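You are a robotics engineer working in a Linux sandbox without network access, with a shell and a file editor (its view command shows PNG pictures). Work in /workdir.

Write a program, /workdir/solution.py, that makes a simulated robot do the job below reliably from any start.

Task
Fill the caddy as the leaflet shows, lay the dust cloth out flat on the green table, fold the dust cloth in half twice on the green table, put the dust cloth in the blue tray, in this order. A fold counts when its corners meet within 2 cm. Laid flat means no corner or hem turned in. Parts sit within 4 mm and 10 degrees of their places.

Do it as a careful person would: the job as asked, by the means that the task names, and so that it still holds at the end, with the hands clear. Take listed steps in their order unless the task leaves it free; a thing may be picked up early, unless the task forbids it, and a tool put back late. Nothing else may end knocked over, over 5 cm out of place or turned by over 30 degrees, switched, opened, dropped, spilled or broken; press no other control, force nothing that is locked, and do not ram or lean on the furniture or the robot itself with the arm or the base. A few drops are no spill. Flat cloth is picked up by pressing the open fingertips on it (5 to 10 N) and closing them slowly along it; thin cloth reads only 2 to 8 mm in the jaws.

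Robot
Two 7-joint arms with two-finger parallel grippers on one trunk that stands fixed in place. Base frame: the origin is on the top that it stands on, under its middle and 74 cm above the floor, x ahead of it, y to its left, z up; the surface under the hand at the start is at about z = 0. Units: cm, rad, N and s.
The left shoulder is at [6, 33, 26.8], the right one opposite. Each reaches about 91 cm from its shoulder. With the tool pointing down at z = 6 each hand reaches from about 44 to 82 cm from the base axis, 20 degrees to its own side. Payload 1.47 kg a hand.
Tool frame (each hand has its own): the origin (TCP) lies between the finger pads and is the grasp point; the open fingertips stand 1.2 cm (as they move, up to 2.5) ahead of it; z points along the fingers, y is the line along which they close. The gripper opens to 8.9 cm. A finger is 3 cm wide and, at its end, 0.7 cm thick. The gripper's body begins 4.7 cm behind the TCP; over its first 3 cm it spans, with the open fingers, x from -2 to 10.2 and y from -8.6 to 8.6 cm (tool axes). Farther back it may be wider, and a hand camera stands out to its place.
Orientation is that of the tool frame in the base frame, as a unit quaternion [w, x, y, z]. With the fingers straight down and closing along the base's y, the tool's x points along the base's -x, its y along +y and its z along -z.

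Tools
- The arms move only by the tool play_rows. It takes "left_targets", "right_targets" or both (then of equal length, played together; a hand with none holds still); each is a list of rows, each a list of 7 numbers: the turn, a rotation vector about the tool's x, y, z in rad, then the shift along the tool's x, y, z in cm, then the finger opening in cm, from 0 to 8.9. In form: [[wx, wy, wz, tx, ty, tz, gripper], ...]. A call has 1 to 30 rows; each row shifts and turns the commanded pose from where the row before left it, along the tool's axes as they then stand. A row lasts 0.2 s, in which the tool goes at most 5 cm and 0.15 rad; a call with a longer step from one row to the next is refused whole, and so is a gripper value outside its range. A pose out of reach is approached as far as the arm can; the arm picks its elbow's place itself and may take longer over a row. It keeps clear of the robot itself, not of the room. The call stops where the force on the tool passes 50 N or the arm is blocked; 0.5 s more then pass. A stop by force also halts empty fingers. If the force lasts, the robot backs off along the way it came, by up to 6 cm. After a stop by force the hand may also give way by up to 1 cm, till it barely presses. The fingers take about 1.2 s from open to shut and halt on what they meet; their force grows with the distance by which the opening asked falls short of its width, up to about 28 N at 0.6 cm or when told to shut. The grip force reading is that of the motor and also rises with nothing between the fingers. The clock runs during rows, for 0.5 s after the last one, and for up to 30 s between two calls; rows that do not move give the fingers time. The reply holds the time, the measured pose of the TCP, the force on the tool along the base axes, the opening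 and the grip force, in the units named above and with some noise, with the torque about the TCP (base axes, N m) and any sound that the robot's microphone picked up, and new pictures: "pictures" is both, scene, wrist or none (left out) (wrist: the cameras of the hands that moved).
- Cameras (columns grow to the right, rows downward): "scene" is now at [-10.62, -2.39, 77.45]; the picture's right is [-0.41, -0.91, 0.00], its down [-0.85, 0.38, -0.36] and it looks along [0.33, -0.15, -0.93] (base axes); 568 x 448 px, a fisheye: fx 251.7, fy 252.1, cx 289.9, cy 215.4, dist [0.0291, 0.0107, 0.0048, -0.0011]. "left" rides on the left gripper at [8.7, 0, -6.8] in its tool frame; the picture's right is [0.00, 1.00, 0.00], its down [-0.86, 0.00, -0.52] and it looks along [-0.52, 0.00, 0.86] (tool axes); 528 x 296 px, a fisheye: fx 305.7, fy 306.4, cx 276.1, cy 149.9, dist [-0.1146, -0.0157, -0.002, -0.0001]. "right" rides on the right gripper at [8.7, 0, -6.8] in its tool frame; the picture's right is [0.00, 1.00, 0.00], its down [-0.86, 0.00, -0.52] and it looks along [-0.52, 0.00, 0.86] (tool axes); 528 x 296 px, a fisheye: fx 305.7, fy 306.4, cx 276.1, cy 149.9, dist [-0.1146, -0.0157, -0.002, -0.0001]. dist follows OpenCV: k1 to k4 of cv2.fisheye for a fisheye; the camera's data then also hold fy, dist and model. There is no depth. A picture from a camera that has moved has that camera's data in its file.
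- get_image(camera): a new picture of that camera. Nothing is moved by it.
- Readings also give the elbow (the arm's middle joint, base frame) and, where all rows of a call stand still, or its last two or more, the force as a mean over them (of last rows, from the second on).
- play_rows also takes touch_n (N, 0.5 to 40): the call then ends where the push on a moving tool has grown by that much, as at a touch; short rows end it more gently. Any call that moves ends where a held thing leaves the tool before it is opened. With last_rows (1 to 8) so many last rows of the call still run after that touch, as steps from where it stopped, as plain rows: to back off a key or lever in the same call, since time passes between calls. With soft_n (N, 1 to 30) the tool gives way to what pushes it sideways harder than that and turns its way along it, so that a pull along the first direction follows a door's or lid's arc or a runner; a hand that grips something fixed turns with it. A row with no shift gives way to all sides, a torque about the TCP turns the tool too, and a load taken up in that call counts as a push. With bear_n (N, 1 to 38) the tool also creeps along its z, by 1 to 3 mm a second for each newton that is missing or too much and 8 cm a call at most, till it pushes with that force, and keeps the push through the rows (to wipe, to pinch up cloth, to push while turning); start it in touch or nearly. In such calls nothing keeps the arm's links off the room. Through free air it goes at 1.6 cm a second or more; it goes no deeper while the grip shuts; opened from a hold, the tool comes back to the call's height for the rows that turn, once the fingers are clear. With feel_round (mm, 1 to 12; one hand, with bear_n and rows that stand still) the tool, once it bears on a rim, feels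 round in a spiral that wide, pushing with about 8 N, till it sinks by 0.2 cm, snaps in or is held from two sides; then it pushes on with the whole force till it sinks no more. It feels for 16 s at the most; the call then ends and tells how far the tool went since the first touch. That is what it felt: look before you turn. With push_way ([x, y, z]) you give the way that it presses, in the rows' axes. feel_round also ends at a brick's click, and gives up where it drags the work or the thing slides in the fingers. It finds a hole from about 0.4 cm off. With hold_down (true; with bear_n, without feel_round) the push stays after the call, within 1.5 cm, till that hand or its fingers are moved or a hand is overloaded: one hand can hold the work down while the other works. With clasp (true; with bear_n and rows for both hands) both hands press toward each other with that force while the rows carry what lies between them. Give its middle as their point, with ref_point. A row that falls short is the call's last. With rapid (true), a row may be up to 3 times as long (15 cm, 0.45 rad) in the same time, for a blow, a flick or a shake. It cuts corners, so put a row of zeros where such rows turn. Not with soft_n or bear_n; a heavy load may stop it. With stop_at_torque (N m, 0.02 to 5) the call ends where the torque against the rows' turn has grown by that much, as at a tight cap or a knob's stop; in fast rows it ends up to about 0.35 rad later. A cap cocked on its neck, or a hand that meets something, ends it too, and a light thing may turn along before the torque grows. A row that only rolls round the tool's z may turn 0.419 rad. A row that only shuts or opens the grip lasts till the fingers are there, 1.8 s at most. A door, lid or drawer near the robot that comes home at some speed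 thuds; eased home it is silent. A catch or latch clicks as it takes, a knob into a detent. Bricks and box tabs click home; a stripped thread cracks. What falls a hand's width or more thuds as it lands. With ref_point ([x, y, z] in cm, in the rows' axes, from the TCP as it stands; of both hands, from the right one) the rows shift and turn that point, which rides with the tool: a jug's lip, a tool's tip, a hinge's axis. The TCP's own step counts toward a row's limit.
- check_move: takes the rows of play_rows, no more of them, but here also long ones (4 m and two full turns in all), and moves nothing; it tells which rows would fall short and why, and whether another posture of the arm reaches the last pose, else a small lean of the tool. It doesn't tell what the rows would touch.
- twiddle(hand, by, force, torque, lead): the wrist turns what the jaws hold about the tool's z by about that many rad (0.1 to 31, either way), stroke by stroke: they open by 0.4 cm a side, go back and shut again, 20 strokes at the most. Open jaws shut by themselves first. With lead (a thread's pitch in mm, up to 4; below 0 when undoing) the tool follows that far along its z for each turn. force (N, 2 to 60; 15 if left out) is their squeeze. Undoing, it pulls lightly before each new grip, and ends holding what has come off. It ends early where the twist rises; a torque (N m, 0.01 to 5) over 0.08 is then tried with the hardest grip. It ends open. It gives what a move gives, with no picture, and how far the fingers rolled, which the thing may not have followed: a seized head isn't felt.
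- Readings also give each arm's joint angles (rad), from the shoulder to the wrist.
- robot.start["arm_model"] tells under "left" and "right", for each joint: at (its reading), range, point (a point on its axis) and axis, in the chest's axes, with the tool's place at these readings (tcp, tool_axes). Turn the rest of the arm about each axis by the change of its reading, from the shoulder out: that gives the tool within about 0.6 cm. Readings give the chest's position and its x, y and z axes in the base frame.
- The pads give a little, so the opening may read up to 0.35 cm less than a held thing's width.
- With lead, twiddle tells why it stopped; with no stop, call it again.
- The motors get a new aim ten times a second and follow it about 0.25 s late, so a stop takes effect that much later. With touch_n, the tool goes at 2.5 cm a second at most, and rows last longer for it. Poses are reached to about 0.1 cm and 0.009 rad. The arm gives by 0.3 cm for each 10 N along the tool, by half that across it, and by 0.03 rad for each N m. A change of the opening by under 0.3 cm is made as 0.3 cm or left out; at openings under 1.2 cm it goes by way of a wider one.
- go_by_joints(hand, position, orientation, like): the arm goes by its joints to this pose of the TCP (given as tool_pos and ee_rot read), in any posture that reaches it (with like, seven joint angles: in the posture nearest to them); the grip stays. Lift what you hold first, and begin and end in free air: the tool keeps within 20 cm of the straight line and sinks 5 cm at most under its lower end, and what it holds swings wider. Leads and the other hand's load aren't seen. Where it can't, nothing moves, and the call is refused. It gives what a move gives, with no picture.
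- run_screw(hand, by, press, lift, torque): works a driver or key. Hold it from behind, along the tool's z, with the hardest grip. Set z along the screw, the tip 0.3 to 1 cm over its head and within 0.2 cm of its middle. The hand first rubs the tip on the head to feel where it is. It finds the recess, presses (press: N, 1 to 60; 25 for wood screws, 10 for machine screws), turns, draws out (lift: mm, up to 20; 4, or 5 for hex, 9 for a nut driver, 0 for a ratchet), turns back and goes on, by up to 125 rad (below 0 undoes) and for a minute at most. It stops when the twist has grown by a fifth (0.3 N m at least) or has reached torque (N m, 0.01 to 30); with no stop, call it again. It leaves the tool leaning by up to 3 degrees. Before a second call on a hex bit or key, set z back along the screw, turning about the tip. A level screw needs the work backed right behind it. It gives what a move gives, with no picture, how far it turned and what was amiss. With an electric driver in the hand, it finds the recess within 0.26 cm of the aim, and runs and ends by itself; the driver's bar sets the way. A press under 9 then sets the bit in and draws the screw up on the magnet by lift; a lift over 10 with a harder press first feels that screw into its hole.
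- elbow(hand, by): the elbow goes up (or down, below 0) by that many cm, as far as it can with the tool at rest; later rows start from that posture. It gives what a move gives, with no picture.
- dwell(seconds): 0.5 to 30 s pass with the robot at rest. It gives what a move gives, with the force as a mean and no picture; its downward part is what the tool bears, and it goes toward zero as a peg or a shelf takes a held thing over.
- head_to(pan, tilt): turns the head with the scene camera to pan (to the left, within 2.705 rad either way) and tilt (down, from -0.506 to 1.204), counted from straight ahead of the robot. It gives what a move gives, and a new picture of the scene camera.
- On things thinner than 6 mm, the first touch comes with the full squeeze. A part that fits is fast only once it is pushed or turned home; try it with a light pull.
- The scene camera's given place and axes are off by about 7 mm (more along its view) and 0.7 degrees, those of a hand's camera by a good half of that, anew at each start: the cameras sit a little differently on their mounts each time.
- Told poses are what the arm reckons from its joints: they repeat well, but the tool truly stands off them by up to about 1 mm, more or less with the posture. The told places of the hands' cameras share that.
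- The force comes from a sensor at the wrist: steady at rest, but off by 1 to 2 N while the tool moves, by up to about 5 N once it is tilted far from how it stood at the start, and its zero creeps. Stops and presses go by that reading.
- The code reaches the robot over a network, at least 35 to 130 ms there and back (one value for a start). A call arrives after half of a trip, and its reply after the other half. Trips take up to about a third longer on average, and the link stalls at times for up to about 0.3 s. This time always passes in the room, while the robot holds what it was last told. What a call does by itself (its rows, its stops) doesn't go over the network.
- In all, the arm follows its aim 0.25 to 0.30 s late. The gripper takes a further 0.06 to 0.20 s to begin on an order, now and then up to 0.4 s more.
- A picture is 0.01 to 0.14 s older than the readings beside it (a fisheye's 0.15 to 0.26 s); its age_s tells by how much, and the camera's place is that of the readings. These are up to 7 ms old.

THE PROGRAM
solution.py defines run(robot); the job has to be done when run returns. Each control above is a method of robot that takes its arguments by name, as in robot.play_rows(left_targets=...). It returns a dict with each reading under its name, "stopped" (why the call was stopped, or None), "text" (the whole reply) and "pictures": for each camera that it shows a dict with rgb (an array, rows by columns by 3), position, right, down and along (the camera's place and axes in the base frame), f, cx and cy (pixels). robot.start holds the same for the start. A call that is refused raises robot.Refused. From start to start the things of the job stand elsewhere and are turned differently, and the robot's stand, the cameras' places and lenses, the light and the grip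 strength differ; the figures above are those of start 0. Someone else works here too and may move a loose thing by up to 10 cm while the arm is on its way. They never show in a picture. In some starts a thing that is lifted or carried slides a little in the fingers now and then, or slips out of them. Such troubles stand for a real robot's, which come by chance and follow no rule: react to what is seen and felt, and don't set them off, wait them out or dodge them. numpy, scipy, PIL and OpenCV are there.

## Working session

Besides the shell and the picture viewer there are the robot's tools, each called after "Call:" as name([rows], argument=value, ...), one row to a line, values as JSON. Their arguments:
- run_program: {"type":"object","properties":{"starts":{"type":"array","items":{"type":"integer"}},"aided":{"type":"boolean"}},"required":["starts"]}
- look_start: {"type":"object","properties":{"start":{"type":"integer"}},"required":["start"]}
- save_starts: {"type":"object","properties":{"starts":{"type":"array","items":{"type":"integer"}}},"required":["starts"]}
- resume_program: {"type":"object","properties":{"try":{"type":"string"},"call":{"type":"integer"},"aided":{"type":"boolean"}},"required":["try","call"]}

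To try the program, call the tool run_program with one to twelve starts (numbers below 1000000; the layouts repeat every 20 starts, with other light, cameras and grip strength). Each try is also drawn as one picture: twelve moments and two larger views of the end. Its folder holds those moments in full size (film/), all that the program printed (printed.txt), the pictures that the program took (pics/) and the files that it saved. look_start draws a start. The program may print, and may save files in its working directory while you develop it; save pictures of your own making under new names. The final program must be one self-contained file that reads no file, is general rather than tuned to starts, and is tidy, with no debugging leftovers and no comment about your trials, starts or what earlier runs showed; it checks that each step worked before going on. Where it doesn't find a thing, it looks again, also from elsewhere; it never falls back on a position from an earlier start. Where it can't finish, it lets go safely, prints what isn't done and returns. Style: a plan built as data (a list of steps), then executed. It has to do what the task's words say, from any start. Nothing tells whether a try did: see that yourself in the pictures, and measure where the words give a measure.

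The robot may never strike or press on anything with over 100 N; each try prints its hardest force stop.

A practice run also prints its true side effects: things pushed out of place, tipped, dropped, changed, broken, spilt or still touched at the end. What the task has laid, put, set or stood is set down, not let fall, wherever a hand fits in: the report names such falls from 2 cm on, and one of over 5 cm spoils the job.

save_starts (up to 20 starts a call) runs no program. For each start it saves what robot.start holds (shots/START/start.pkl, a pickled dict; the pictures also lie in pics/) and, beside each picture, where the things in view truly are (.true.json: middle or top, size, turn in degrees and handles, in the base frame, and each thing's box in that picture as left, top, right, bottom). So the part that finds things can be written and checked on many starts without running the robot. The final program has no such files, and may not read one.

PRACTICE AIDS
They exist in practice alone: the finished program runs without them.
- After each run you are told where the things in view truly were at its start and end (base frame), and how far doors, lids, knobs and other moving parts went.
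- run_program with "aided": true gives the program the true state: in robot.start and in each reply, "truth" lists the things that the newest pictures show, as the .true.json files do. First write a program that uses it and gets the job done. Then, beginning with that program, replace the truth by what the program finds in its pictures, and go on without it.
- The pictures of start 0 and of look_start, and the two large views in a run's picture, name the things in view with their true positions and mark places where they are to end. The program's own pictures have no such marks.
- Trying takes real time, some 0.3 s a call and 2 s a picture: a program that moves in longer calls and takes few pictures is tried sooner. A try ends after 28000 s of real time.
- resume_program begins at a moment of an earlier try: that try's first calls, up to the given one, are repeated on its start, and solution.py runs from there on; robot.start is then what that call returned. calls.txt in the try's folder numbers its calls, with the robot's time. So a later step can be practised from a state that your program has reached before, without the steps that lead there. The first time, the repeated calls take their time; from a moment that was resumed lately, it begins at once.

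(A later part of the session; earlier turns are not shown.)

View /workdir/my/a.png

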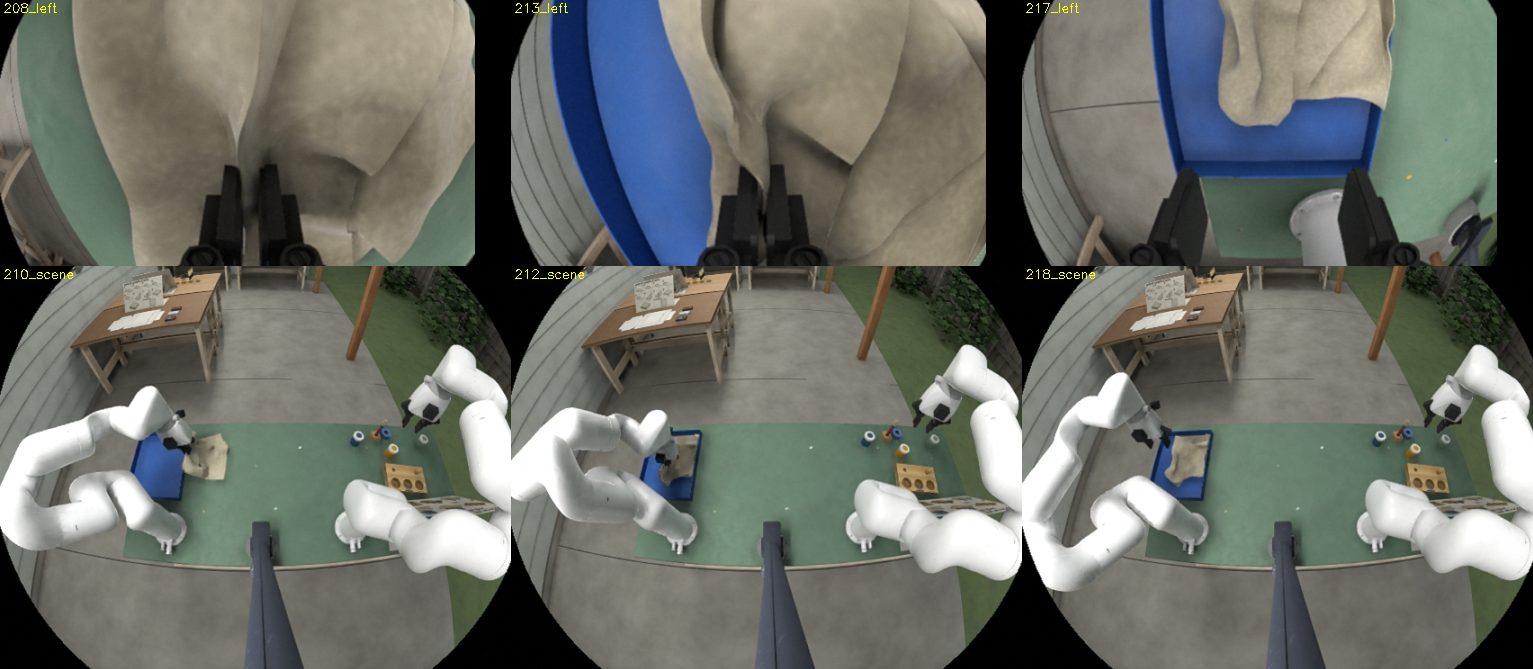

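```bash
cd /workdir && wc -l src/*.py dev/*.py && cat src/a_base.py src/c_arms.py
```

```text
  292 src/a_base.py
  135 src/b_parts.py
  101 src/c_arms.py
  270 src/d_caddy.py
  118 src/e_tray.py
  147 src/f_cloth.py
   40 dev/base0.py
   62 dev/base1.py
   78 dev/base2.py
   16 dev/c1.py
   61 dev/c2.py
   42 dev/c3.py
   21 dev/c4.py
   33 dev/c5.py
   19 dev/c6.py
   16 dev/c7.py
   10 dev/k1.py
   33 dev/kin.py
    7 dev/lib.py
   18 dev/mont.py
   70 dev/spy.py
   16 dev/t1.py
   27 dev/tail_a.py
   24 dev/tail_b.py
   19 dev/tail_c.py
    8 dev/tail_caddy.py
   28 dev/tail_d.py
   33 dev/tail_e.py
   16 dev/tail_f.py
    9 dev/top.py
   22 dev/view0.py
 1791 total
"""Fill the caddy, then spread the dust cloth, fold it twice and put it in the tray.

Lengths are in cm and angles in degrees.  A pose is (x, y, z, yaw, lean_x, lean_y); for a
hand, the lean is how far its fingers point away from straight down, and toward where.
"""
import math

import cv2
import numpy as np
from scipy.ndimage import gaussian_filter1d
from scipy.optimize import least_squares
from scipy.spatial.transform import Rotation

LEFT, RIGHT = 'left', 'right'
SHOULDER = {LEFT: np.array([6.0, 33.0]), RIGHT: np.array([6.0, -33.0])}
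UP = np.array([0.0, 0.0, 1.0])
FINGERS_DOWN = np.diag([-1.0, 1.0, -1.0])
WIDE_OPEN = 8.9


class Trouble(Exception):
    """A step did not come off."""


# ---------------------------------------------------------------- geometry

def norm(v):
    return np.linalg.norm(v, axis=-1)


def unit(angle):
    return np.array([math.cos(math.radians(angle)), math.sin(math.radians(angle))])


def heading(v):
    return math.degrees(math.atan2(v[1], v[0]))


def nearest(angle, reference, period=360):
    """The equivalent of an angle that lies nearest to a reference."""
    return reference + (angle - reference + period / 2) % period - period / 2


def rotation(vector):
    return cv2.Rodrigues(np.radians(np.asarray(vector, float)))[0]


def pose(xy, z=0.0, yaw=0.0, lean=(0.0, 0.0)):
    return np.array([xy[0], xy[1], z, yaw, lean[0], lean[1]], float)


def frame(p):
    return rotation([p[5], -p[4], 0]) @ rotation([0, 0, p[3]])


def tool_axes(p):
    return frame(p) @ FINGERS_DOWN


def pose_of(place, axes, yaw_near):
    """The pose with this place and frame."""
    up = axes[:, 2]
    lean = -up[:2] / (norm(up[:2]) + 1e-12) * math.degrees(math.acos(np.clip(up[2], -1, 1)))
    ahead = rotation([lean[1], -lean[0], 0]).T @ axes[:, 0]
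    return pose(place, place[2], nearest(heading(ahead), yaw_near), lean)


def carried(thing, before, after):
    """Where a thing goes that rides with something which goes from one pose to another."""
    return pose_of(to_base(after, to_local(before, thing[:3])), frame(after) @ frame(before).T @ frame(thing),
                   thing[3] + after[3] - before[3])


def to_base(p, points):
    return np.asarray(points, float) @ frame(p).T + p[:3]


def to_local(p, points):
    return (np.asarray(points, float) - p[:3]) @ frame(p)


def at_height(p, z):
    return np.array([p[0], p[1], z, *p[3:]])


def shifted(p, xy=(0.0, 0.0), z=0.0):
    return p + [xy[0], xy[1], z, 0, 0, 0]


def azimuth(hand, xy):
    return heading(np.asarray(xy[:2]) - SHOULDER[hand])


def easy_pose(hand, xy, z, pitch=0.0, turn=0.0):
    """Hand pose with the wrist turned from its middle and the fingers pitched to the camera's side."""
    way = azimuth(hand, xy) + turn
    return pose(xy, z, way + 180, unit(way) * pitch)


# ---------------------------------------------------------------- pictures

class Grid:
    """Cells over a part of the table; rows run along x and columns along y."""

    def __init__(self, x_from, x_to, y_from, y_to, cell):
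        self.cell = cell
        self.origin = np.array([x_from, y_from], float)
        self.xy = np.stack(np.meshgrid(np.arange(x_from, x_to, cell), np.arange(y_from, y_to, cell),
                                       indexing='ij'), -1)
        self.possible = np.ones(self.xy.shape[:2], bool)

    @classmethod
    def around(cls, xy, radius, cell):
        return cls(xy[0] - radius, xy[0] + radius + cell / 2, xy[1] - radius, xy[1] + radius + cell / 2, cell)

    def points(self, z):
        return np.dstack([self.xy, np.full(self.xy.shape[:2], float(z))])


class View:
    """A fisheye picture with the place it was taken from."""

    def __init__(self, picture, mount):
        self.rgb = picture['rgb'].astype(np.float32)
        self.focus = np.array([picture['f'], picture['fy']])
        self.middle = np.array([picture['cx'], picture['cy']])
        self.distortion = np.array(picture['dist'])
        self.told_place = np.array(picture['position'], float)
        self.told_axes = np.array([picture['right'], picture['down'], picture['along']], float).T
        self.remount(mount)

    def remount(self, mount):
        """Correct the told place by a shift and a turn of the camera on its mount."""
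        self.place = self.told_place + self.told_axes @ mount[:3]
        self.axes = self.told_axes @ rotation(mount[3:])

    def project(self, points):
        q = (np.asarray(points, float) - self.place) @ self.axes
        off_axis = norm(q[..., :2]) + 1e-9
        angle = np.arctan2(off_axis, q[..., 2])
        bent = angle * (1 + sum(k * angle ** (2 * i + 2) for i, k in enumerate(self.distortion)))
        pixels = q[..., :2] * (bent / off_axis)[..., None] * self.focus + self.middle
        pixels[angle > 1.05] = -99
        return pixels.astype(np.float32)

    def colours(self, points):
        """The colours seen at a table of points; NaN where they are out of the picture."""
        return cv2.remap(self.rgb, self.project(points), None, cv2.INTER_LINEAR, borderValue=(np.nan,) * 3)


def warmth(rgb):
    return rgb[..., 0] - rgb[..., 2]


def blueness(rgb):
    return rgb[..., 2] - rgb[..., 0]


def whiteness(rgb):
    return np.minimum(rgb[..., 0], rgb[..., 2])


def redness(rgb):
    return 100 * np.log((rgb[..., 0] + 12) / (rgb[..., 1] + 12))


def deep_redness(rgb):
    return redness(rgb) - 0.5 * rgb[..., 1]


def lightness(rgb):
    return rgb[..., 0]


def match(image, grid, paint, radius, yaws=(0,)):
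    """Best likeness of an image to a pattern paint(u, v) at each cell, and the yaw that gives it."""
    xy = Grid.around((0, 0), round(radius / grid.cell) * grid.cell, grid.cell).xy
    seen = (~np.isnan(image)).astype(np.float32)
    image = np.nan_to_num(image - np.nanmean(image)).astype(np.float32)
    best, best_yaw = np.zeros(image.shape), np.zeros(image.shape)

    def total(values, kernel):
        return cv2.filter2D(values, -1, kernel.astype(np.float32), borderType=cv2.BORDER_CONSTANT)

    for yaw in yaws:
        pattern = paint(xy @ unit(yaw), xy @ unit(yaw + 90))
        used = ~np.isnan(pattern)
        pattern, used = np.nan_to_num(pattern), used / used.sum()
        share = total(seen, used) + 1e-6
        mean, pattern_mean = total(image, used) / share, total(seen, used * pattern) / share
        spread = total(image ** 2, used) / share - mean ** 2
        pattern_spread = total(seen, used * pattern ** 2) / share - pattern_mean ** 2
        likeness = (total(image, used * pattern) / share - mean * pattern_mean) / np.sqrt(
            (np.maximum(spread, 0) + 40) * (np.maximum(pattern_spread, 0) + 1e-3))
        likeness *= np.clip(share / 0.75, 0, 1) * grid.possible
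        best_yaw[likeness > best] = yaw
        best = np.maximum(best, likeness)
    return best, best_yaw


def peak(values):
    return np.unravel_index(np.argmax(values), values.shape)


# ---------------------------------------------------------------- fitting shapes to edges
# A shape is a function of the camera's place in the thing's own frame.  It gives the thing's
# visible edges, each as points, tangents, and the way in which a colour channel rises there.

def circle_edge(middle, radius, rising, count=32, facing=None, arc=72):
    """A level circle; the channel rises outward (+1) or inward (-1).  With facing, only that side."""
    angles = np.arange(count) * 2 * np.pi / count
    out = np.stack([np.cos(angles), np.sin(angles), 0 * angles], 1)
    if facing is not None:
        out = out[out[:, :2] @ facing[:2] > math.cos(math.radians(arc)) * norm(facing[:2])]
    return middle + out * radius, np.cross(UP, out), out * rising


def line_edge(start, end, rising, count=16):
    points = np.linspace(start, end, count)
    tangent = (points[-1] - points[0]) / norm(points[-1] - points[0])
    return points, np.tile(tangent, (count, 1)), np.tile(rising, (count, 1))


def box_edges(camera, half, top):
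    """The outline of a box on the table, with the channel rising inward."""
    edges = []
    for angle in (0, 90, 180, 270):
        out, along = np.append(unit(angle), 0), np.append(unit(angle + 90), 0)
        middle, reach = out * (np.abs(out[:2]) @ half), np.abs(along[:2]) @ half - 0.8
        if (camera - middle) @ out < 0:
            middle = middle + UP * top
        edges.append(line_edge(middle - along * reach, middle + along * reach, -out))
    return edges


def snap_edges(view, shape, channel, where, reach):
    """Pair the edge points of a shape with the rays on which the picture has those edges."""
    points, tangents, ways = map(np.vstack, zip(*shape(to_local(where, view.place))))
    step, rim = 0.03, 10
    offsets = np.arange(-reach - rim * step, reach + rim * step, step)
    probes = to_base(where, points[:, None] + ways[:, None] * offsets[:, None])
    slope = gaussian_filter1d(channel(view.colours(probes)), 2.5, axis=1, order=1)[:, rim:-rim]
    in_view = ~np.isnan(slope).any(1)
    slope = np.nan_to_num(slope)
    steepest = slope.argmax(1)
    good = in_view & (steepest > 0) & (steepest < slope.shape[1] - 1) & (slope.max(1) > 1.2)
    steepest = steepest[good]
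    before, top, after = (slope[good, steepest + i] for i in (-1, 0, 1))
    found = offsets[rim + steepest] + step * (before - after) / (2 * (before - 2 * top + after) - 1e-9)
    rays = (to_base(where, points[good] + ways[good] * found[:, None]) - view.place) @ view.axes
    return points[good], tangents[good], rays, len(points)


def edge_misses(view, pairs, where):
    """By how many pixels each edge point misses its ray."""
    points, tangents, rays, _ = pairs
    across = np.cross(rays @ view.axes.T, tangents @ frame(where).T)
    sight = to_base(where, points) - view.place
    return view.focus[0] * (across * sight).sum(1) / (norm(across) * norm(sight))


def fit_shape(views, shape, channel, guess, slack, reaches=(0.9, 0.5, 0.3), mount=None):
    """Fit a thing's pose, within a slack for each number, and the camera's mount if one is given.

    Returns the pose, the share of the edges that each view bears out, and the mount.
    """
    slack = np.concatenate([slack, np.full(6, 0.0 if mount is None else 0.3)])
    start = np.concatenate([guess, np.zeros(6) if mount is None else mount])
    free = np.flatnonzero(slack)

    def apply(change):
        values = start.copy()
        values[free] += change
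        if mount is not None:
            for view in views:
                view.remount(values[6:])
        return values

    def misses(change):
        where = apply(change)[:6]
        pixels = np.concatenate([edge_misses(v, p, where) for v, p in zip(views, pairs)]) / (2 * reach)
        return np.concatenate([np.sign(pixels) * np.sqrt(np.log1p(pixels ** 2)), 0.6 * change / slack[free]])

    change = np.zeros(len(free))
    for reach in reaches:
        where = apply(change)[:6]
        pairs = [snap_edges(view, shape, channel, where, reach) for view in views]
        change = least_squares(misses, change, max_nfev=25).x
    values = apply(change)
    shares = [np.sum(np.abs(edge_misses(v, p, values[:6])) < 1.5) / p[3] for v, p in zip(views, pairs)]
    return values[:6], shares, values[6:]


# ---------------------------------------------------------------- the arms

class Arms:
    """Moves the hands through poses and keeps the newest readings."""

    def __init__(self, robot):
        self.robot = robot
        self.reading = robot.start
        self.opening = {LEFT: WIDE_OPEN, RIGHT: WIDE_OPEN}
        self.mount = {camera: np.zeros(6) for camera in (LEFT, RIGHT, 'scene')}

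    def pose(self, hand):
        place = np.array(self.reading[hand + '_tool_pos'], float)
        w, x, y, z = self.reading[hand + '_ee_rot']
        roll = math.degrees(self.reading[hand + '_joint angles'][6]) * (1 if hand == RIGHT else -1)
        return pose_of(place, Rotation.from_quat([x, y, z, w]).as_matrix() @ FINGERS_DOWN,
                       azimuth(hand, place) + 180 - roll)

    def width(self, hand):
        return self.reading[hand + '_grip_width']

    def force(self, hand):
        return np.array(self.reading.get(hand + '_mean force') or self.reading[hand + '_ft_force'], float)

    def look(self, camera):
        return View(self.robot.get_image(camera=camera)['pictures'][camera], self.mount[camera])

    def play(self, rows, **options):
        """Play rows for one or both hands; False if they were stopped or fell short."""
        for first in range(0, max(map(len, rows.values())), 30):
            self.reading = self.robot.play_rows(
                **{hand + '_targets': some[first:first + 30] for hand, some in rows.items()}, **options)
            if self.reading['stopped'] or 'out of reach' in self.reading['text']:
                return False
        return True

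    def rows(self, hand, start, goal, count):
        path = np.linspace(start, goal, count + 1)
        axes = [tool_axes(p) for p in path]
        return [[*Rotation.from_matrix(axes[i].T @ axes[i + 1]).as_rotvec().tolist(),
                 *(axes[i].T @ (path[i + 1, :3] - path[i, :3])).tolist(), float(self.opening[hand])]
                for i in range(count)]

    def move(self, *stations, step=4.5, rest=0, opening=None, **options):
        """Go through stations, each {hand: pose}, at step cm a row; False if the way was not finished."""
        self.opening.update(opening or {})
        now = {hand: self.pose(hand) for hand in set(opening or {}).union(*stations)}
        rows = {hand: [] for hand in now}
        for station in stations:
            count = max(math.ceil(max(norm((goal - now[hand])[:3]) / step,
                                      (abs((goal - now[hand])[3]) + norm((goal - now[hand])[4:])) / 8.4, 1))
                        for hand, goal in station.items())
            for hand in now:
                rows[hand] += self.rows(hand, now[hand], station.get(hand, now[hand]), count)
            now.update(station)
        for hand in now:
            rows[hand] += self.rows(hand, now[hand], now[hand], 1) * rest
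        return self.play(rows, **options)

    def go(self, *stations, **options):
        """A move that has to get there."""
        if not self.move(*stations, **options):
            raise Trouble(self.reading['stopped'] or 'a pose is out of reach')

    def fingers(self, opening, rest=1):
        self.move(opening=opening, rest=rest)

    def rise(self, hand, z, **options):
        here = self.pose(hand)
        return self.move({hand: at_height(here, max(z, here[2]))}, **options)


def hand_outline(opening):
    """Points on the outside of a gripper with its camera, in the frame of its pose."""
    points = [(x, side * (opening / 2 + thickness * part), z)
              for z, thickness in ((-2.5, 0.7), (-1.0, 1.1), (0.5, 1.7), (2.5, 2.8), (4.7, 4.15), (7.5, 4.15))
              for x in (-1.5, 0, 1.5) for side in (-1, 1) for part in (0, 0.5, 1)]
    points += [(x, y, z) for x in (-10.2, -8, -6, -4) for y in (-2.5, 0, 2.5) for z in (4.7, 9)]
    points += [(*unit(angle) * (5, 6.5), z) for angle in range(0, 360, 30) for z in (9, 16)]
    return np.array(points)


def gap_to_post(points, xy, radius, top):
    return np.maximum(norm(points[..., :2] - xy[:2]) - radius, points[..., 2] - top)


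def gap_to_box(points, where, half, top):
    return np.maximum((np.abs(to_local(where, points)[..., :2]) - half).max(-1), points[..., 2] - top)


def gap_to_leaflet(points, leaflet):
    u, v, z = np.moveaxis(to_local(leaflet, points), -1, 0)
    return np.max([np.abs(u) - LEAFLET_HALF, 0.9 * (z * LEAFLET_SLOPE - v), v - LEAFLET_DEPTH, z - LEAFLET_HEIGHT], 0)


def wrist_in_reach(hand, p):
    """Whether the wrist is neither too near its shoulder nor too far from it, and within its roll."""
    wrist = to_base(p, UP * 27)
    return 19.5 < norm(wrist[:2] - SHOULDER[hand]) < 71 and abs(p[3] - 180 - azimuth(hand, wrist)) < 168
```

```bash
cd /workdir && cat src/f_cloth.py src/e_tray.py dev/spy.py dev/tail_e.py dev/build.sh dev/last.sh
```

```text
# ---------------------------------------------------------------- seeing the cloth

LONG, SHORT = 42.0, 30.0
OTHER = {LEFT: RIGHT, RIGHT: LEFT}
SIDE = {LEFT: 1, RIGHT: -1}


def cloth_cells(view, grid, z=0.3):
    """Which cells show cloth: warmer than the table, but neither wood nor a white arm."""
    rgb = cv2.GaussianBlur(view.colours(grid.points(z)), (0, 0), 0.8)
    (red, yellow), (table_red, table_yellow) = tints(rgb), table_tint(view)
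    with np.errstate(invalid='ignore'):
        cloth = (red - table_red > 0.12) & (np.abs(yellow - table_yellow - 0.02) < 0.13) & (rgb[..., 1] > 45)
    return cloth & grid.possible


def outline_of(cells, grid):
    """The outline of the largest patch of cells, counter-clockwise in steps of 2 mm, or None."""
    cells = cv2.morphologyEx(cells.astype(np.uint8), cv2.MORPH_CLOSE, np.ones((3, 3)))
    contours = cv2.findContours(cells, cv2.RETR_EXTERNAL, cv2.CHAIN_APPROX_NONE)[0]
    largest = max(contours, key=cv2.contourArea, default=None)
    if largest is None or cv2.contourArea(largest) * grid.cell ** 2 < 12:
        return None
    points = largest[:, 0, ::-1] * grid.cell + grid.origin
    if cv2.contourArea(points.astype(np.float32), oriented=True) < 0:
        points = points[::-1]
    points = gaussian_filter1d(points, 1.0, axis=0, mode='wrap')
    along = np.concatenate([[0], np.cumsum(norm(np.diff(points, axis=0)))])
    return np.stack([np.interp(np.arange(0, along[-1], 0.2), along, points[:, i]) for i in (0, 1)], 1)


def cross(a, b):
    return a[..., 0] * b[..., 1] - a[..., 1] * b[..., 0]


def tips_of(outline):
    """The points that stick out of an outline: (how much like a corner, place, outward heading), best first."""
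    def wedge(reach):
        back, ahead = np.roll(outline, reach, 0) - outline, np.roll(outline, -reach, 0) - outline
        return np.degrees(np.arctan2(cross(ahead, back), (ahead * back).sum(1))) % 360, back, ahead

    angles = np.array([wedge(reach)[0] for reach in (6, 12, 20)])
    _, back, ahead = wedge(15)
    sharpness = angles.mean(0)
    tips = []
    for i in np.flatnonzero(sharpness < 140):
        if sharpness[i] <= np.take(sharpness, range(i - 10, i + 11), mode='wrap').min():
            likeness = 1 - np.abs(angles[:, i] - (98, 90, 88)).mean() / 45
            tips.append((likeness, outline[i], heading(-back[i] / norm(back[i]) - ahead[i] / norm(ahead[i]))))
    return sorted(tips, key=lambda tip: -tip[0])


# ---------------------------------------------------------------- handling the cloth

class Cloth:
    def __init__(self, arms, tray):
        self.arms, self.tray = arms, tray
        self.outward = {}

    def on_table(self, grid):
        x, y = np.moveaxis(grid.xy, -1, 0)
        grid.possible = (x > 6) & (x < self.tray.far_edge - 0.8)
        return grid

    def overview(self):
        grid = self.on_table(Grid(6, 56, -52, 30, 0.25))
        return outline_of(cloth_cells(self.arms.look('scene'), grid), grid)

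    def close_view(self, hand, xy, radius=14):
        grid = self.on_table(Grid.around(xy, radius, 0.12))
        return outline_of(cloth_cells(self.arms.look(hand), grid), grid)

    def pinch_pose(self, hand, xy, outward, z, later=None):
        """A hand pose that closes along a heading; with later, one that can then be turned to that heading."""
        options = []
        for yaw in (nearest(outward + 90, azimuth(hand, xy) + 180), nearest(outward - 90, azimuth(hand, xy) + 180)):
            inward = np.clip((20.5 - norm(xy - SHOULDER[hand])) * 2.2, 0, 25)
            strain = abs(yaw - 180 - azimuth(hand, xy))
            if later is not None:
                strain = max(strain, abs(yaw + nearest(later - outward, 0) - 180))
            options.append((strain, pose(xy, z, yaw, -unit(azimuth(hand, xy)) * inward)))
        return min(options, key=lambda option: option[0])[1]

    def squeeze(self, hands, press=7):
        """Press the open fingers on the cloth and close them slowly; gives the hands that hold it."""
        rows = {hand: [[0] * 6 + [float(opening)] for opening in [self.arms.opening[hand]] * 3
                       + list(np.linspace(self.arms.opening[hand], 0, 7)[1:])] for hand in hands}
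        self.arms.opening.update({hand: 0 for hand in hands})
        self.arms.play(rows, bear_n=press)
        return [hand for hand in hands if self.holds(hand)]

    def holds(self, hand):
        return self.arms.opening[hand] == 0 and self.arms.width(hand) > 0.08

    def pinch_tip(self, hand, tip, outward, inset=3.6, later=None, opening=5.6):
        """Look closely at a tip of the cloth and pinch it."""
        arms = self.arms
        for _ in range(2):
            hover = self.pinch_pose(hand, tip - unit(outward) * inset, outward, 13, later)
            arms.go({hand: at_height(hover, max(16, min(arms.pose(hand)[2], 20)))}, {hand: hover}, opening={hand: opening}, rest=1)
            outline = self.close_view(hand, tip)
            seen = [t for t in tips_of(outline) if norm(t[1] - tip) < 4 and abs(nearest(t[2] - outward, 0)) < 60] if outline is not None else []
            if not seen:
                break
            _, tip, outward = max(seen, key=lambda t: t[0] - norm(t[1] - tip) / 4)
            break
        low = self.pinch_pose(hand, tip - unit(outward) * inset, outward, 3.2, later)
        arms.go({hand: at_height(low, 9)}, {hand: at_height(low, 5)})
        arms.move({hand: low}, step=0.5, touch_n=6)
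        self.outward[hand] = outward - low[3]
        return bool(self.squeeze([hand]))

    def let_go(self, *hands, z=14):
        self.arms.fingers({hand: 5.6 for hand in hands})
        self.arms.move({hand: at_height(self.arms.pose(hand), max(z, self.arms.pose(hand)[2])) for hand in hands})

    def facing(self, hand, xy, z, outward, lean=(0, 0)):
        """A pose in which the corner that a hand holds points along a heading, as far as the wrist allows."""
        middle = azimuth(hand, xy) + 180
        return pose(xy, z, np.clip(nearest(outward - self.outward[hand], middle), middle - 160, middle + 160), lean)

    def trail(self, hand):
        """Let the cloth hang from one hand, then lay it down so that its lowest corner lies out on the table."""
        arms, side = self.arms, SIDE[hand]
        here = arms.pose(hand)
        top = pose((22, 0), 54, 180 + azimuth(hand, (22, 0)) + np.clip(here[3] - 180 - azimuth(hand, here), -60, 60), unit(azimuth(hand, (22, 0))) * 30)
        end = pose((self.tray.far_edge - 5, side * 20), 22, top[3] - azimuth(hand, top) + azimuth(hand, (48, side * 20)))
        arms.go({hand: at_height(here, max(here[2], 25))}, {hand: top}, step=3.5, rest=5)
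        arms.go({hand: end}, step=2.5, rest=2)
        outline = self.overview()
        way = (top - end)[:2] / norm((top - end)[:2])
        near = outline[norm(outline - top[:2]) < 30]
        tip = near[np.argmax(near @ way)]
        return tip, heading(tip - near[norm(near - tip) < 5].mean(0))

    def stretch(self, x, z, outward, least):
        """Hold the cloth between both hands and draw them apart till it is taut; gives their distance."""
        arms = self.arms

        def apart(span):
            return {hand: self.facing(hand, (x, self.middle + SIDE[hand] * span / 2), z, SIDE[hand] * outward) for hand in SIDE}

        arms.go({hand: at_height(arms.pose(hand), max(arms.pose(hand)[2], 20)) for hand in SIDE}, apart(least), step=3, rest=1)
        arms.move(apart(56), step=0.4, touch_n=2.5)
        return norm((arms.pose(LEFT) - arms.pose(RIGHT))[:2])


# ---------------------------------------------------------------- the tray

TRAY_HALF, TRAY_TOP, TRAY_FLOOR, TRAY_WALL = np.array([12.0, 15.5]), 3.5, 0.4, 0.5
ASIDE = {LEFT: pose((30, 42), 30, 195), RIGHT: pose((30, -48), 32, 155)}


def tray_shape(camera):
    return box_edges(camera, TRAY_HALF, TRAY_TOP)


def tray_pattern(u, v):
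    outside = np.maximum(np.abs(u) - TRAY_HALF[0], np.abs(v) - TRAY_HALF[1])
    return np.where((outside < 2.5) & (outside > -2.5), (outside < 0) * 1.0, np.nan)


def tints(rgb):
    """How red and how yellow each colour is, whatever its brightness."""
    logs = np.log(rgb + 6)
    return logs[..., 0] - logs[..., 1], logs[..., 1] - logs[..., 2]


def table_tint(view):
    """The tints of the table, which is the greenest large surface that isn't blue or yellow."""
    rgb = view.colours(Grid(8, 48, -45, 40, 0.5).points(0))
    red, yellow = tints(rgb)
    plain = (rgb[..., 1] > 50) & (yellow > 0) & (yellow < 0.4)
    if plain.sum() < 50:
        raise Trouble('the table is not in view')
    green = plain & (red < np.percentile(red[plain], 12) + 0.06)
    return np.median(red[green]), np.median(yellow[green])


def table_edge(view, start, way):
    """How far the table reaches along a way from the points of a line on it."""
    steps = np.arange(0, 30, 0.2)
    red, _ = tints(view.colours(start[:, None] + steps[:, None] * way))
    rise = np.nan_to_num(gaussian_filter1d(np.nanmedian(red, 0), 2, order=1))
    return start[0] @ way + steps[np.argmax(rise)]


class Tray:
    """The left hand slides the tray out of the way to make room for the cloth, and back."""

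    def __init__(self, arms):
        self.arms = arms
        self.where = self.home = None
        self.far_edge = self.left_edge = None

    def search(self, views):
        likeness, where = best_place(views, Grid(10, 56, -25, 50, 0.5), TRAY_TOP - 1, blueness, tray_pattern, 23, range(0, 180, 3))
        return where if likeness > 0.55 else None

    def locate(self):
        """Find the tray from above, trying one place after another."""
        spots = [(27, 12), (30, 28), (30, -4)]
        for xy in spots if self.where is None else [self.where[:2] - (5, 0)] + spots:
            self.arms.rise(LEFT, 20)
            self.arms.go({LEFT: pose((max(xy[0], 27), xy[1]), 38, 180, (22, 0))}, rest=1)
            view = self.arms.look(LEFT)
            rough = self.search([view])
            if rough is not None:
                where, (share,), _ = fit_shape([view], tray_shape, blueness, rough, (5, 5, 0, 20, 0, 0), (1.5, 0.8, 0.5))
                if share > 0.3:
                    self.where = where
                    return view
        raise Trouble('the tray was not found')

    def calibrate(self):
        """See the tray from three sides, which shows how the camera sits on the hand, and find the table's edges."""
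        for _ in range(3):
            views = [self.locate()]
            for turn in (-70, 0, 70):
                yaw = 175 + turn
                self.arms.go({LEFT: pose(np.maximum(self.where[:2], (29, -99)) - unit(yaw) * 2, 34, yaw, unit(yaw) * -12)}, rest=1)
                views.append(self.arms.look(LEFT))
            where, shares, mount = fit_shape(views, tray_shape, blueness, self.where, (5, 5, 0, 20, 0, 0),
                                             (1.3, 0.8, 0.5, 0.3), np.zeros(6))
            if min(shares) > 0.4:
                self.where = self.home = where
                self.arms.mount[LEFT] = mount
                self.left_edge = table_edge(views[0], np.linspace((16, 32, 0), (46, 32, 0), 30), np.array([0, 1, 0]))
                self.far_edge = table_edge(self.arms.look('scene'), np.linspace((38, -30, 0), (38, 20, 0), 50), np.array([1, 0, 0]))
                return
        raise Trouble('the tray could not be measured')

    def slide(self, goal):
        """Slide the tray by its right wall, by way of the middle of the table, clear of the arm's foot."""
        arms = self.arms
        for _ in range(4):
            yaw = nearest(self.where[3], goal[3], 180)
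            if norm((self.where - goal)[:2]) < 1.5 and abs(yaw - goal[3]) < 4:
                return
            start = pose(self.where, 0, yaw)
            lane = min(33.0, self.far_edge - 16.5)
            path = [goal] if abs((start - goal)[1]) < 4 else [pose((lane, start[1]), 0, 90), pose((lane, goal[1]), 0, 90), goal]
            wall = pose(to_base(start, (TRAY_WALL / 2 - TRAY_HALF[0], 0, 0)), TRAY_TOP + 0.4, yaw + 90)
            arms.go({LEFT: at_height(wall, 10)}, opening={LEFT: 3.0})
            if arms.move({LEFT: wall}, step=0.5, touch_n=6):
                arms.fingers({LEFT: 0})
                if arms.width(LEFT) > 0.1:
                    arms.move(*[{LEFT: carried(wall, start, p)} for p in path], step=0.5, touch_n=14)
                arms.fingers({LEFT: 3.0})
            arms.rise(LEFT, 12)
            self.where = goal
            self.locate()
        raise Trouble('the tray could not be moved')

    def make_room(self):
        self.arms.reading = self.arms.robot.head_to(pan=0, tilt=1.05)
        self.calibrate()
        if self.where[1] < 36:
            self.slide(pose((min(33.0, self.far_edge - 16.5), min(self.left_edge - 9.5, 37)), 0, 90))

    def put_back(self):
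        self.locate()
        self.slide(pose(self.home, 0, nearest(self.home[3], 90, 180)))


# ---- dev only
import sys, time, json, pickle, traceback
np.set_printoptions(precision=2, suppress=True, linewidth=200)
LOG = open('log.txt', 'w', buffering=1)
def log(*a): print(*a, file=LOG)
class Spy:
    def __init__(s, robot): s.r = robot; s.start = robot.start; s.n = 0; s.truth = robot.start.get('truth', [])
    def __getattr__(s, name):
        f = getattr(s.r, name)
        def call(**kw):
            r = f(**kw); s.n += 1
            if r.get('truth'): s.truth = r['truth']
            who = '>'.join(fr.name for fr in traceback.extract_stack()[:-1] if fr.name not in ('play', 'move', 'go', 'run', '<module>', 'call', 'wrapped') and 'solution' in fr.filename)
            if name == 'get_image': log(s.n, who, 'PIC', kw['camera']); return r
            if 'left_tool_pos' not in r: log(s.n, who, name, r['text'][:100]); return r
            a = Arms.__new__(Arms); a.reading = r
            hands = [h for h in (LEFT, RIGHT) if h + '_targets' in kw or kw.get('hand') == h]
            odd = [l[:150] for l in r['text'].split('\n') if any(w in l for w in ('out of reach', 'sound', 'fall short', 'felt', 'sank'))]
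            log(s.n, who, 't%.0f' % r['t'], *[f"{h[0]}{a.pose(h).round(1).tolist()} F{a.force(h).round(1).tolist()} w{a.width(h)} e{np.round(r[h+'_elbow']).astype(int).tolist()}".replace(' ', '').replace('F', ' F').replace('w', ' w').replace('e[', ' e[') for h in hands], (r['stopped'] or '').split(':')[-1][:42], *odd)
            return r
        return call
def trace(owner, *names):
    for name in names:
        def make(f, name):
            def wrapped(*a, **k):
                r = f(*a, **k); log('   =', name, *[x for x in a if isinstance(x, str)], str(r)[:300].replace('array', '').replace('\n', '')); return r
            return wrapped
        if isinstance(owner, dict): owner[name] = make(owner[name], name)
        else: setattr(owner, name, make(getattr(owner, name), name))
def truth(robot, tag='', cam='scene'):
    r = robot.get_image(camera=cam)
    for t in robot.truth:
        if t['name'] == 'dust cloth':
            log('   TRUTH', tag, t['own_corners'], 'open', t['lies_open'], 'top', t['top_z']); return np.array(t['own_corners'])

def resumed(robot, far=54., middle=0.):
    robot = Spy(robot); arms = Arms(robot); tray = Tray(arms); c = Cloth(arms, tray)
    tray.far_edge = far; c.middle = middle
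    if 'left_tool_pos' not in arms.reading: arms.reading = robot.dwell(seconds=0.5)
    for h in SIDE:
        arms.opening[h] = 0 if arms.width(h) < 1.5 else round(arms.width(h), 1)
        c.outward[h] = SIDE[h] * 90 - arms.pose(h)[3]
    return robot, arms, tray, c

def corners(robot, cam='scene'):
    robot.get_image(camera=cam)
    t = [t for t in robot.truth if t['name'] == 'dust cloth'][0]
    return np.array(t['own_corners']), t
def sides(C): return np.array([norm(C[i] - C[j]) for i, j in ((0,1),(2,3),(1,2),(0,3),(0,2),(1,3))]).round(1)
RES = open('res.txt', 'w', buffering=1)
def res(*a): print(*a, file=RES)
def report(robot, tag):
    C, t = corners(robot); res(tag, 'n', robot.n, sides(C), C.tolist(), t['lies_open'], t['top_z']); return C

def clear_pose(hand, xy, z, yaw, level=True):
    """lean so that the wrist is >= 23 from the shoulder; level: only about the closing axis"""
    out = np.asarray(xy[:2]) - SHOULDER[hand]; way = unit(yaw) * np.sign(unit(yaw) @ out) if level else out / norm(out)
    lean = next((a for a in range(0, 31) if norm(out + way * 27 * math.sin(math.radians(a))) >= 23), 30)
    return pose(np.asarray(xy[:2]) + way * 2.6 * math.sin(math.radians(lean)), z, yaw, -way * lean)
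def pinch_rows(c, ways, opening, press=7, share=0.5):
    rows = {}
    for h, way in ways.items():
        p = c.arms.pose(h); v = tool_axes(p).T @ np.append(way, 0) * opening * share; n = 7
        rows[h] = [[0] * 6 + [opening]] * 3 + [[0, 0, 0, *(v / n).tolist(), opening * (1 - (i + 1) / n)] for i in range(n)]
        c.arms.opening[h] = 0
    c.arms.play(rows, bear_n=press)
    return [c.arms.width(h) for h in ways]
def tip_pose(xy, z, yaw, lean):
    p = pose(xy, z, yaw, lean); d = p[:3] - to_base(p, (0, 0, -2.6)); return shifted(p, d[:2], d[2])
def run(robot):
    robot, arms, tray, c = resumed(robot)
    st = {h: arms.pose(h) for h in SIDE}
    at = lambda y, z, pitch=0: {h: tip_pose((st[h][0], y), z, 180, (0, -pitch)) for h in SIDE}
    arms.move(at(7, 2.6, 38), step=0.6, opening={h: 4 for h in SIDE}); arms.move(at(11, 9, 30), at(5, 14, 0))
    C = report(robot, 'opened')
    hem = C.mean(0)[:2]
    st = {LEFT: pose(hem + (0, 22.2 - 2.1), 3.2, 270), RIGHT: pose(hem + (0, 1.9), 3.2, 90)}
    arms.go({LEFT: pose((45, 20), 16, 180), RIGHT: pose((28, -12), 16, 180)}, {h: at_height(p, 12) for h, p in st.items()}, {h: at_height(p, 6) for h, p in st.items()}, opening={h: 7 for h in SIDE}); arms.go(st, step=1)
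    res(pinch_rows(c, {h: unit(0) for h in SIDE}, 7, share=0))
    report(robot, 'pinched')
    at = lambda x, z, pitch=0: {h: tip_pose((x, st[h][1]), z, st[h][3], (-pitch, 0)) for h in SIDE}
    arms.go(at(36, 17), at(22, 15.5, 15), step=2.5, rest=3)
    report(robot, 'hang')
    arms.go(at(33, 11, 20), at(42, 2.5, 40), at(45, 1.0, 45), step=2)
    report(robot, 'laid')
    arms.move(at(47, 3.0, 45), step=0.6, opening={h: 4 for h in SIDE}); arms.move(at(52, 9, 40))
    C = report(robot, 'opened')
    arms.go({LEFT: pose((44, 10), 14, 180), RIGHT: pose((44, -20), 14, 180)}, {RIGHT: ASIDE[RIGHT], LEFT: pose((44, -4), 12, 90)}, opening={LEFT: 7}); arms.look(LEFT)
    hem = C.mean(0)[:2]
    low = pose(hem + (15.0 - 4.6, 11.1), 3.4, 90)
    arms.go({LEFT: at_height(low, 7)}); arms.go({LEFT: low}, step=1); arms.look(LEFT)
    res(pinch_rows(c, {LEFT: unit(0)}, 7, share=0))
    report(robot, 'pinched'); arms.look(LEFT)
    wall = 30.0
    at = lambda y, z, pitch=0: {LEFT: tip_pose((32.7, y), z, 180, (0, -pitch))}
    arms.go({LEFT: shifted(at_height(low, 20), (-6, 0))}, at(wall - 6, 13, 10), at(wall - 4, 11, 10), step=2.5, rest=3)
    report(robot, 'hang')
    arms.go(at(wall + 6, 9, 10), at(wall + 13, 6, 0), at(wall + 16, 4.5, -10), at(wall + 13, 1.5, -15), step=2)
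    report(robot, 'laid'); arms.look(LEFT)
    arms.move(at(wall + 15.5, 2.0, -5), step=0.4, opening={LEFT: 6}); arms.move(at(wall + 15.5, 10, 0))
    arms.go({LEFT: pose((30, 42), 22, 180)}, rest=1); arms.look(LEFT)
    report(robot, 'free')
#!/bin/bash
cd /workdir; cat src/*.py > solution.py
if [ -n "$1" ]; then cat dev/spy.py "$1" >> solution.py; fi
python3 -m py_compile solution.py && wc -l solution.py
#!/bin/bash
# last.sh run nlines npics cols scale
d=$(ls -d /workdir/runs/$1* | tail -1)
tail -${2:-30} $d/log.txt | sed -e 's/ e\[[-0-9,]*\]//g' -e 's/np.float64//g' | cut -c1-200
[ -n "$3" ] && cd $d/pics && python3 /workdir/dev/mont.py /workdir/my/a.png ${4:-3} ${5:-0.9} $(ls *${6}*.png | tail -$3)
```

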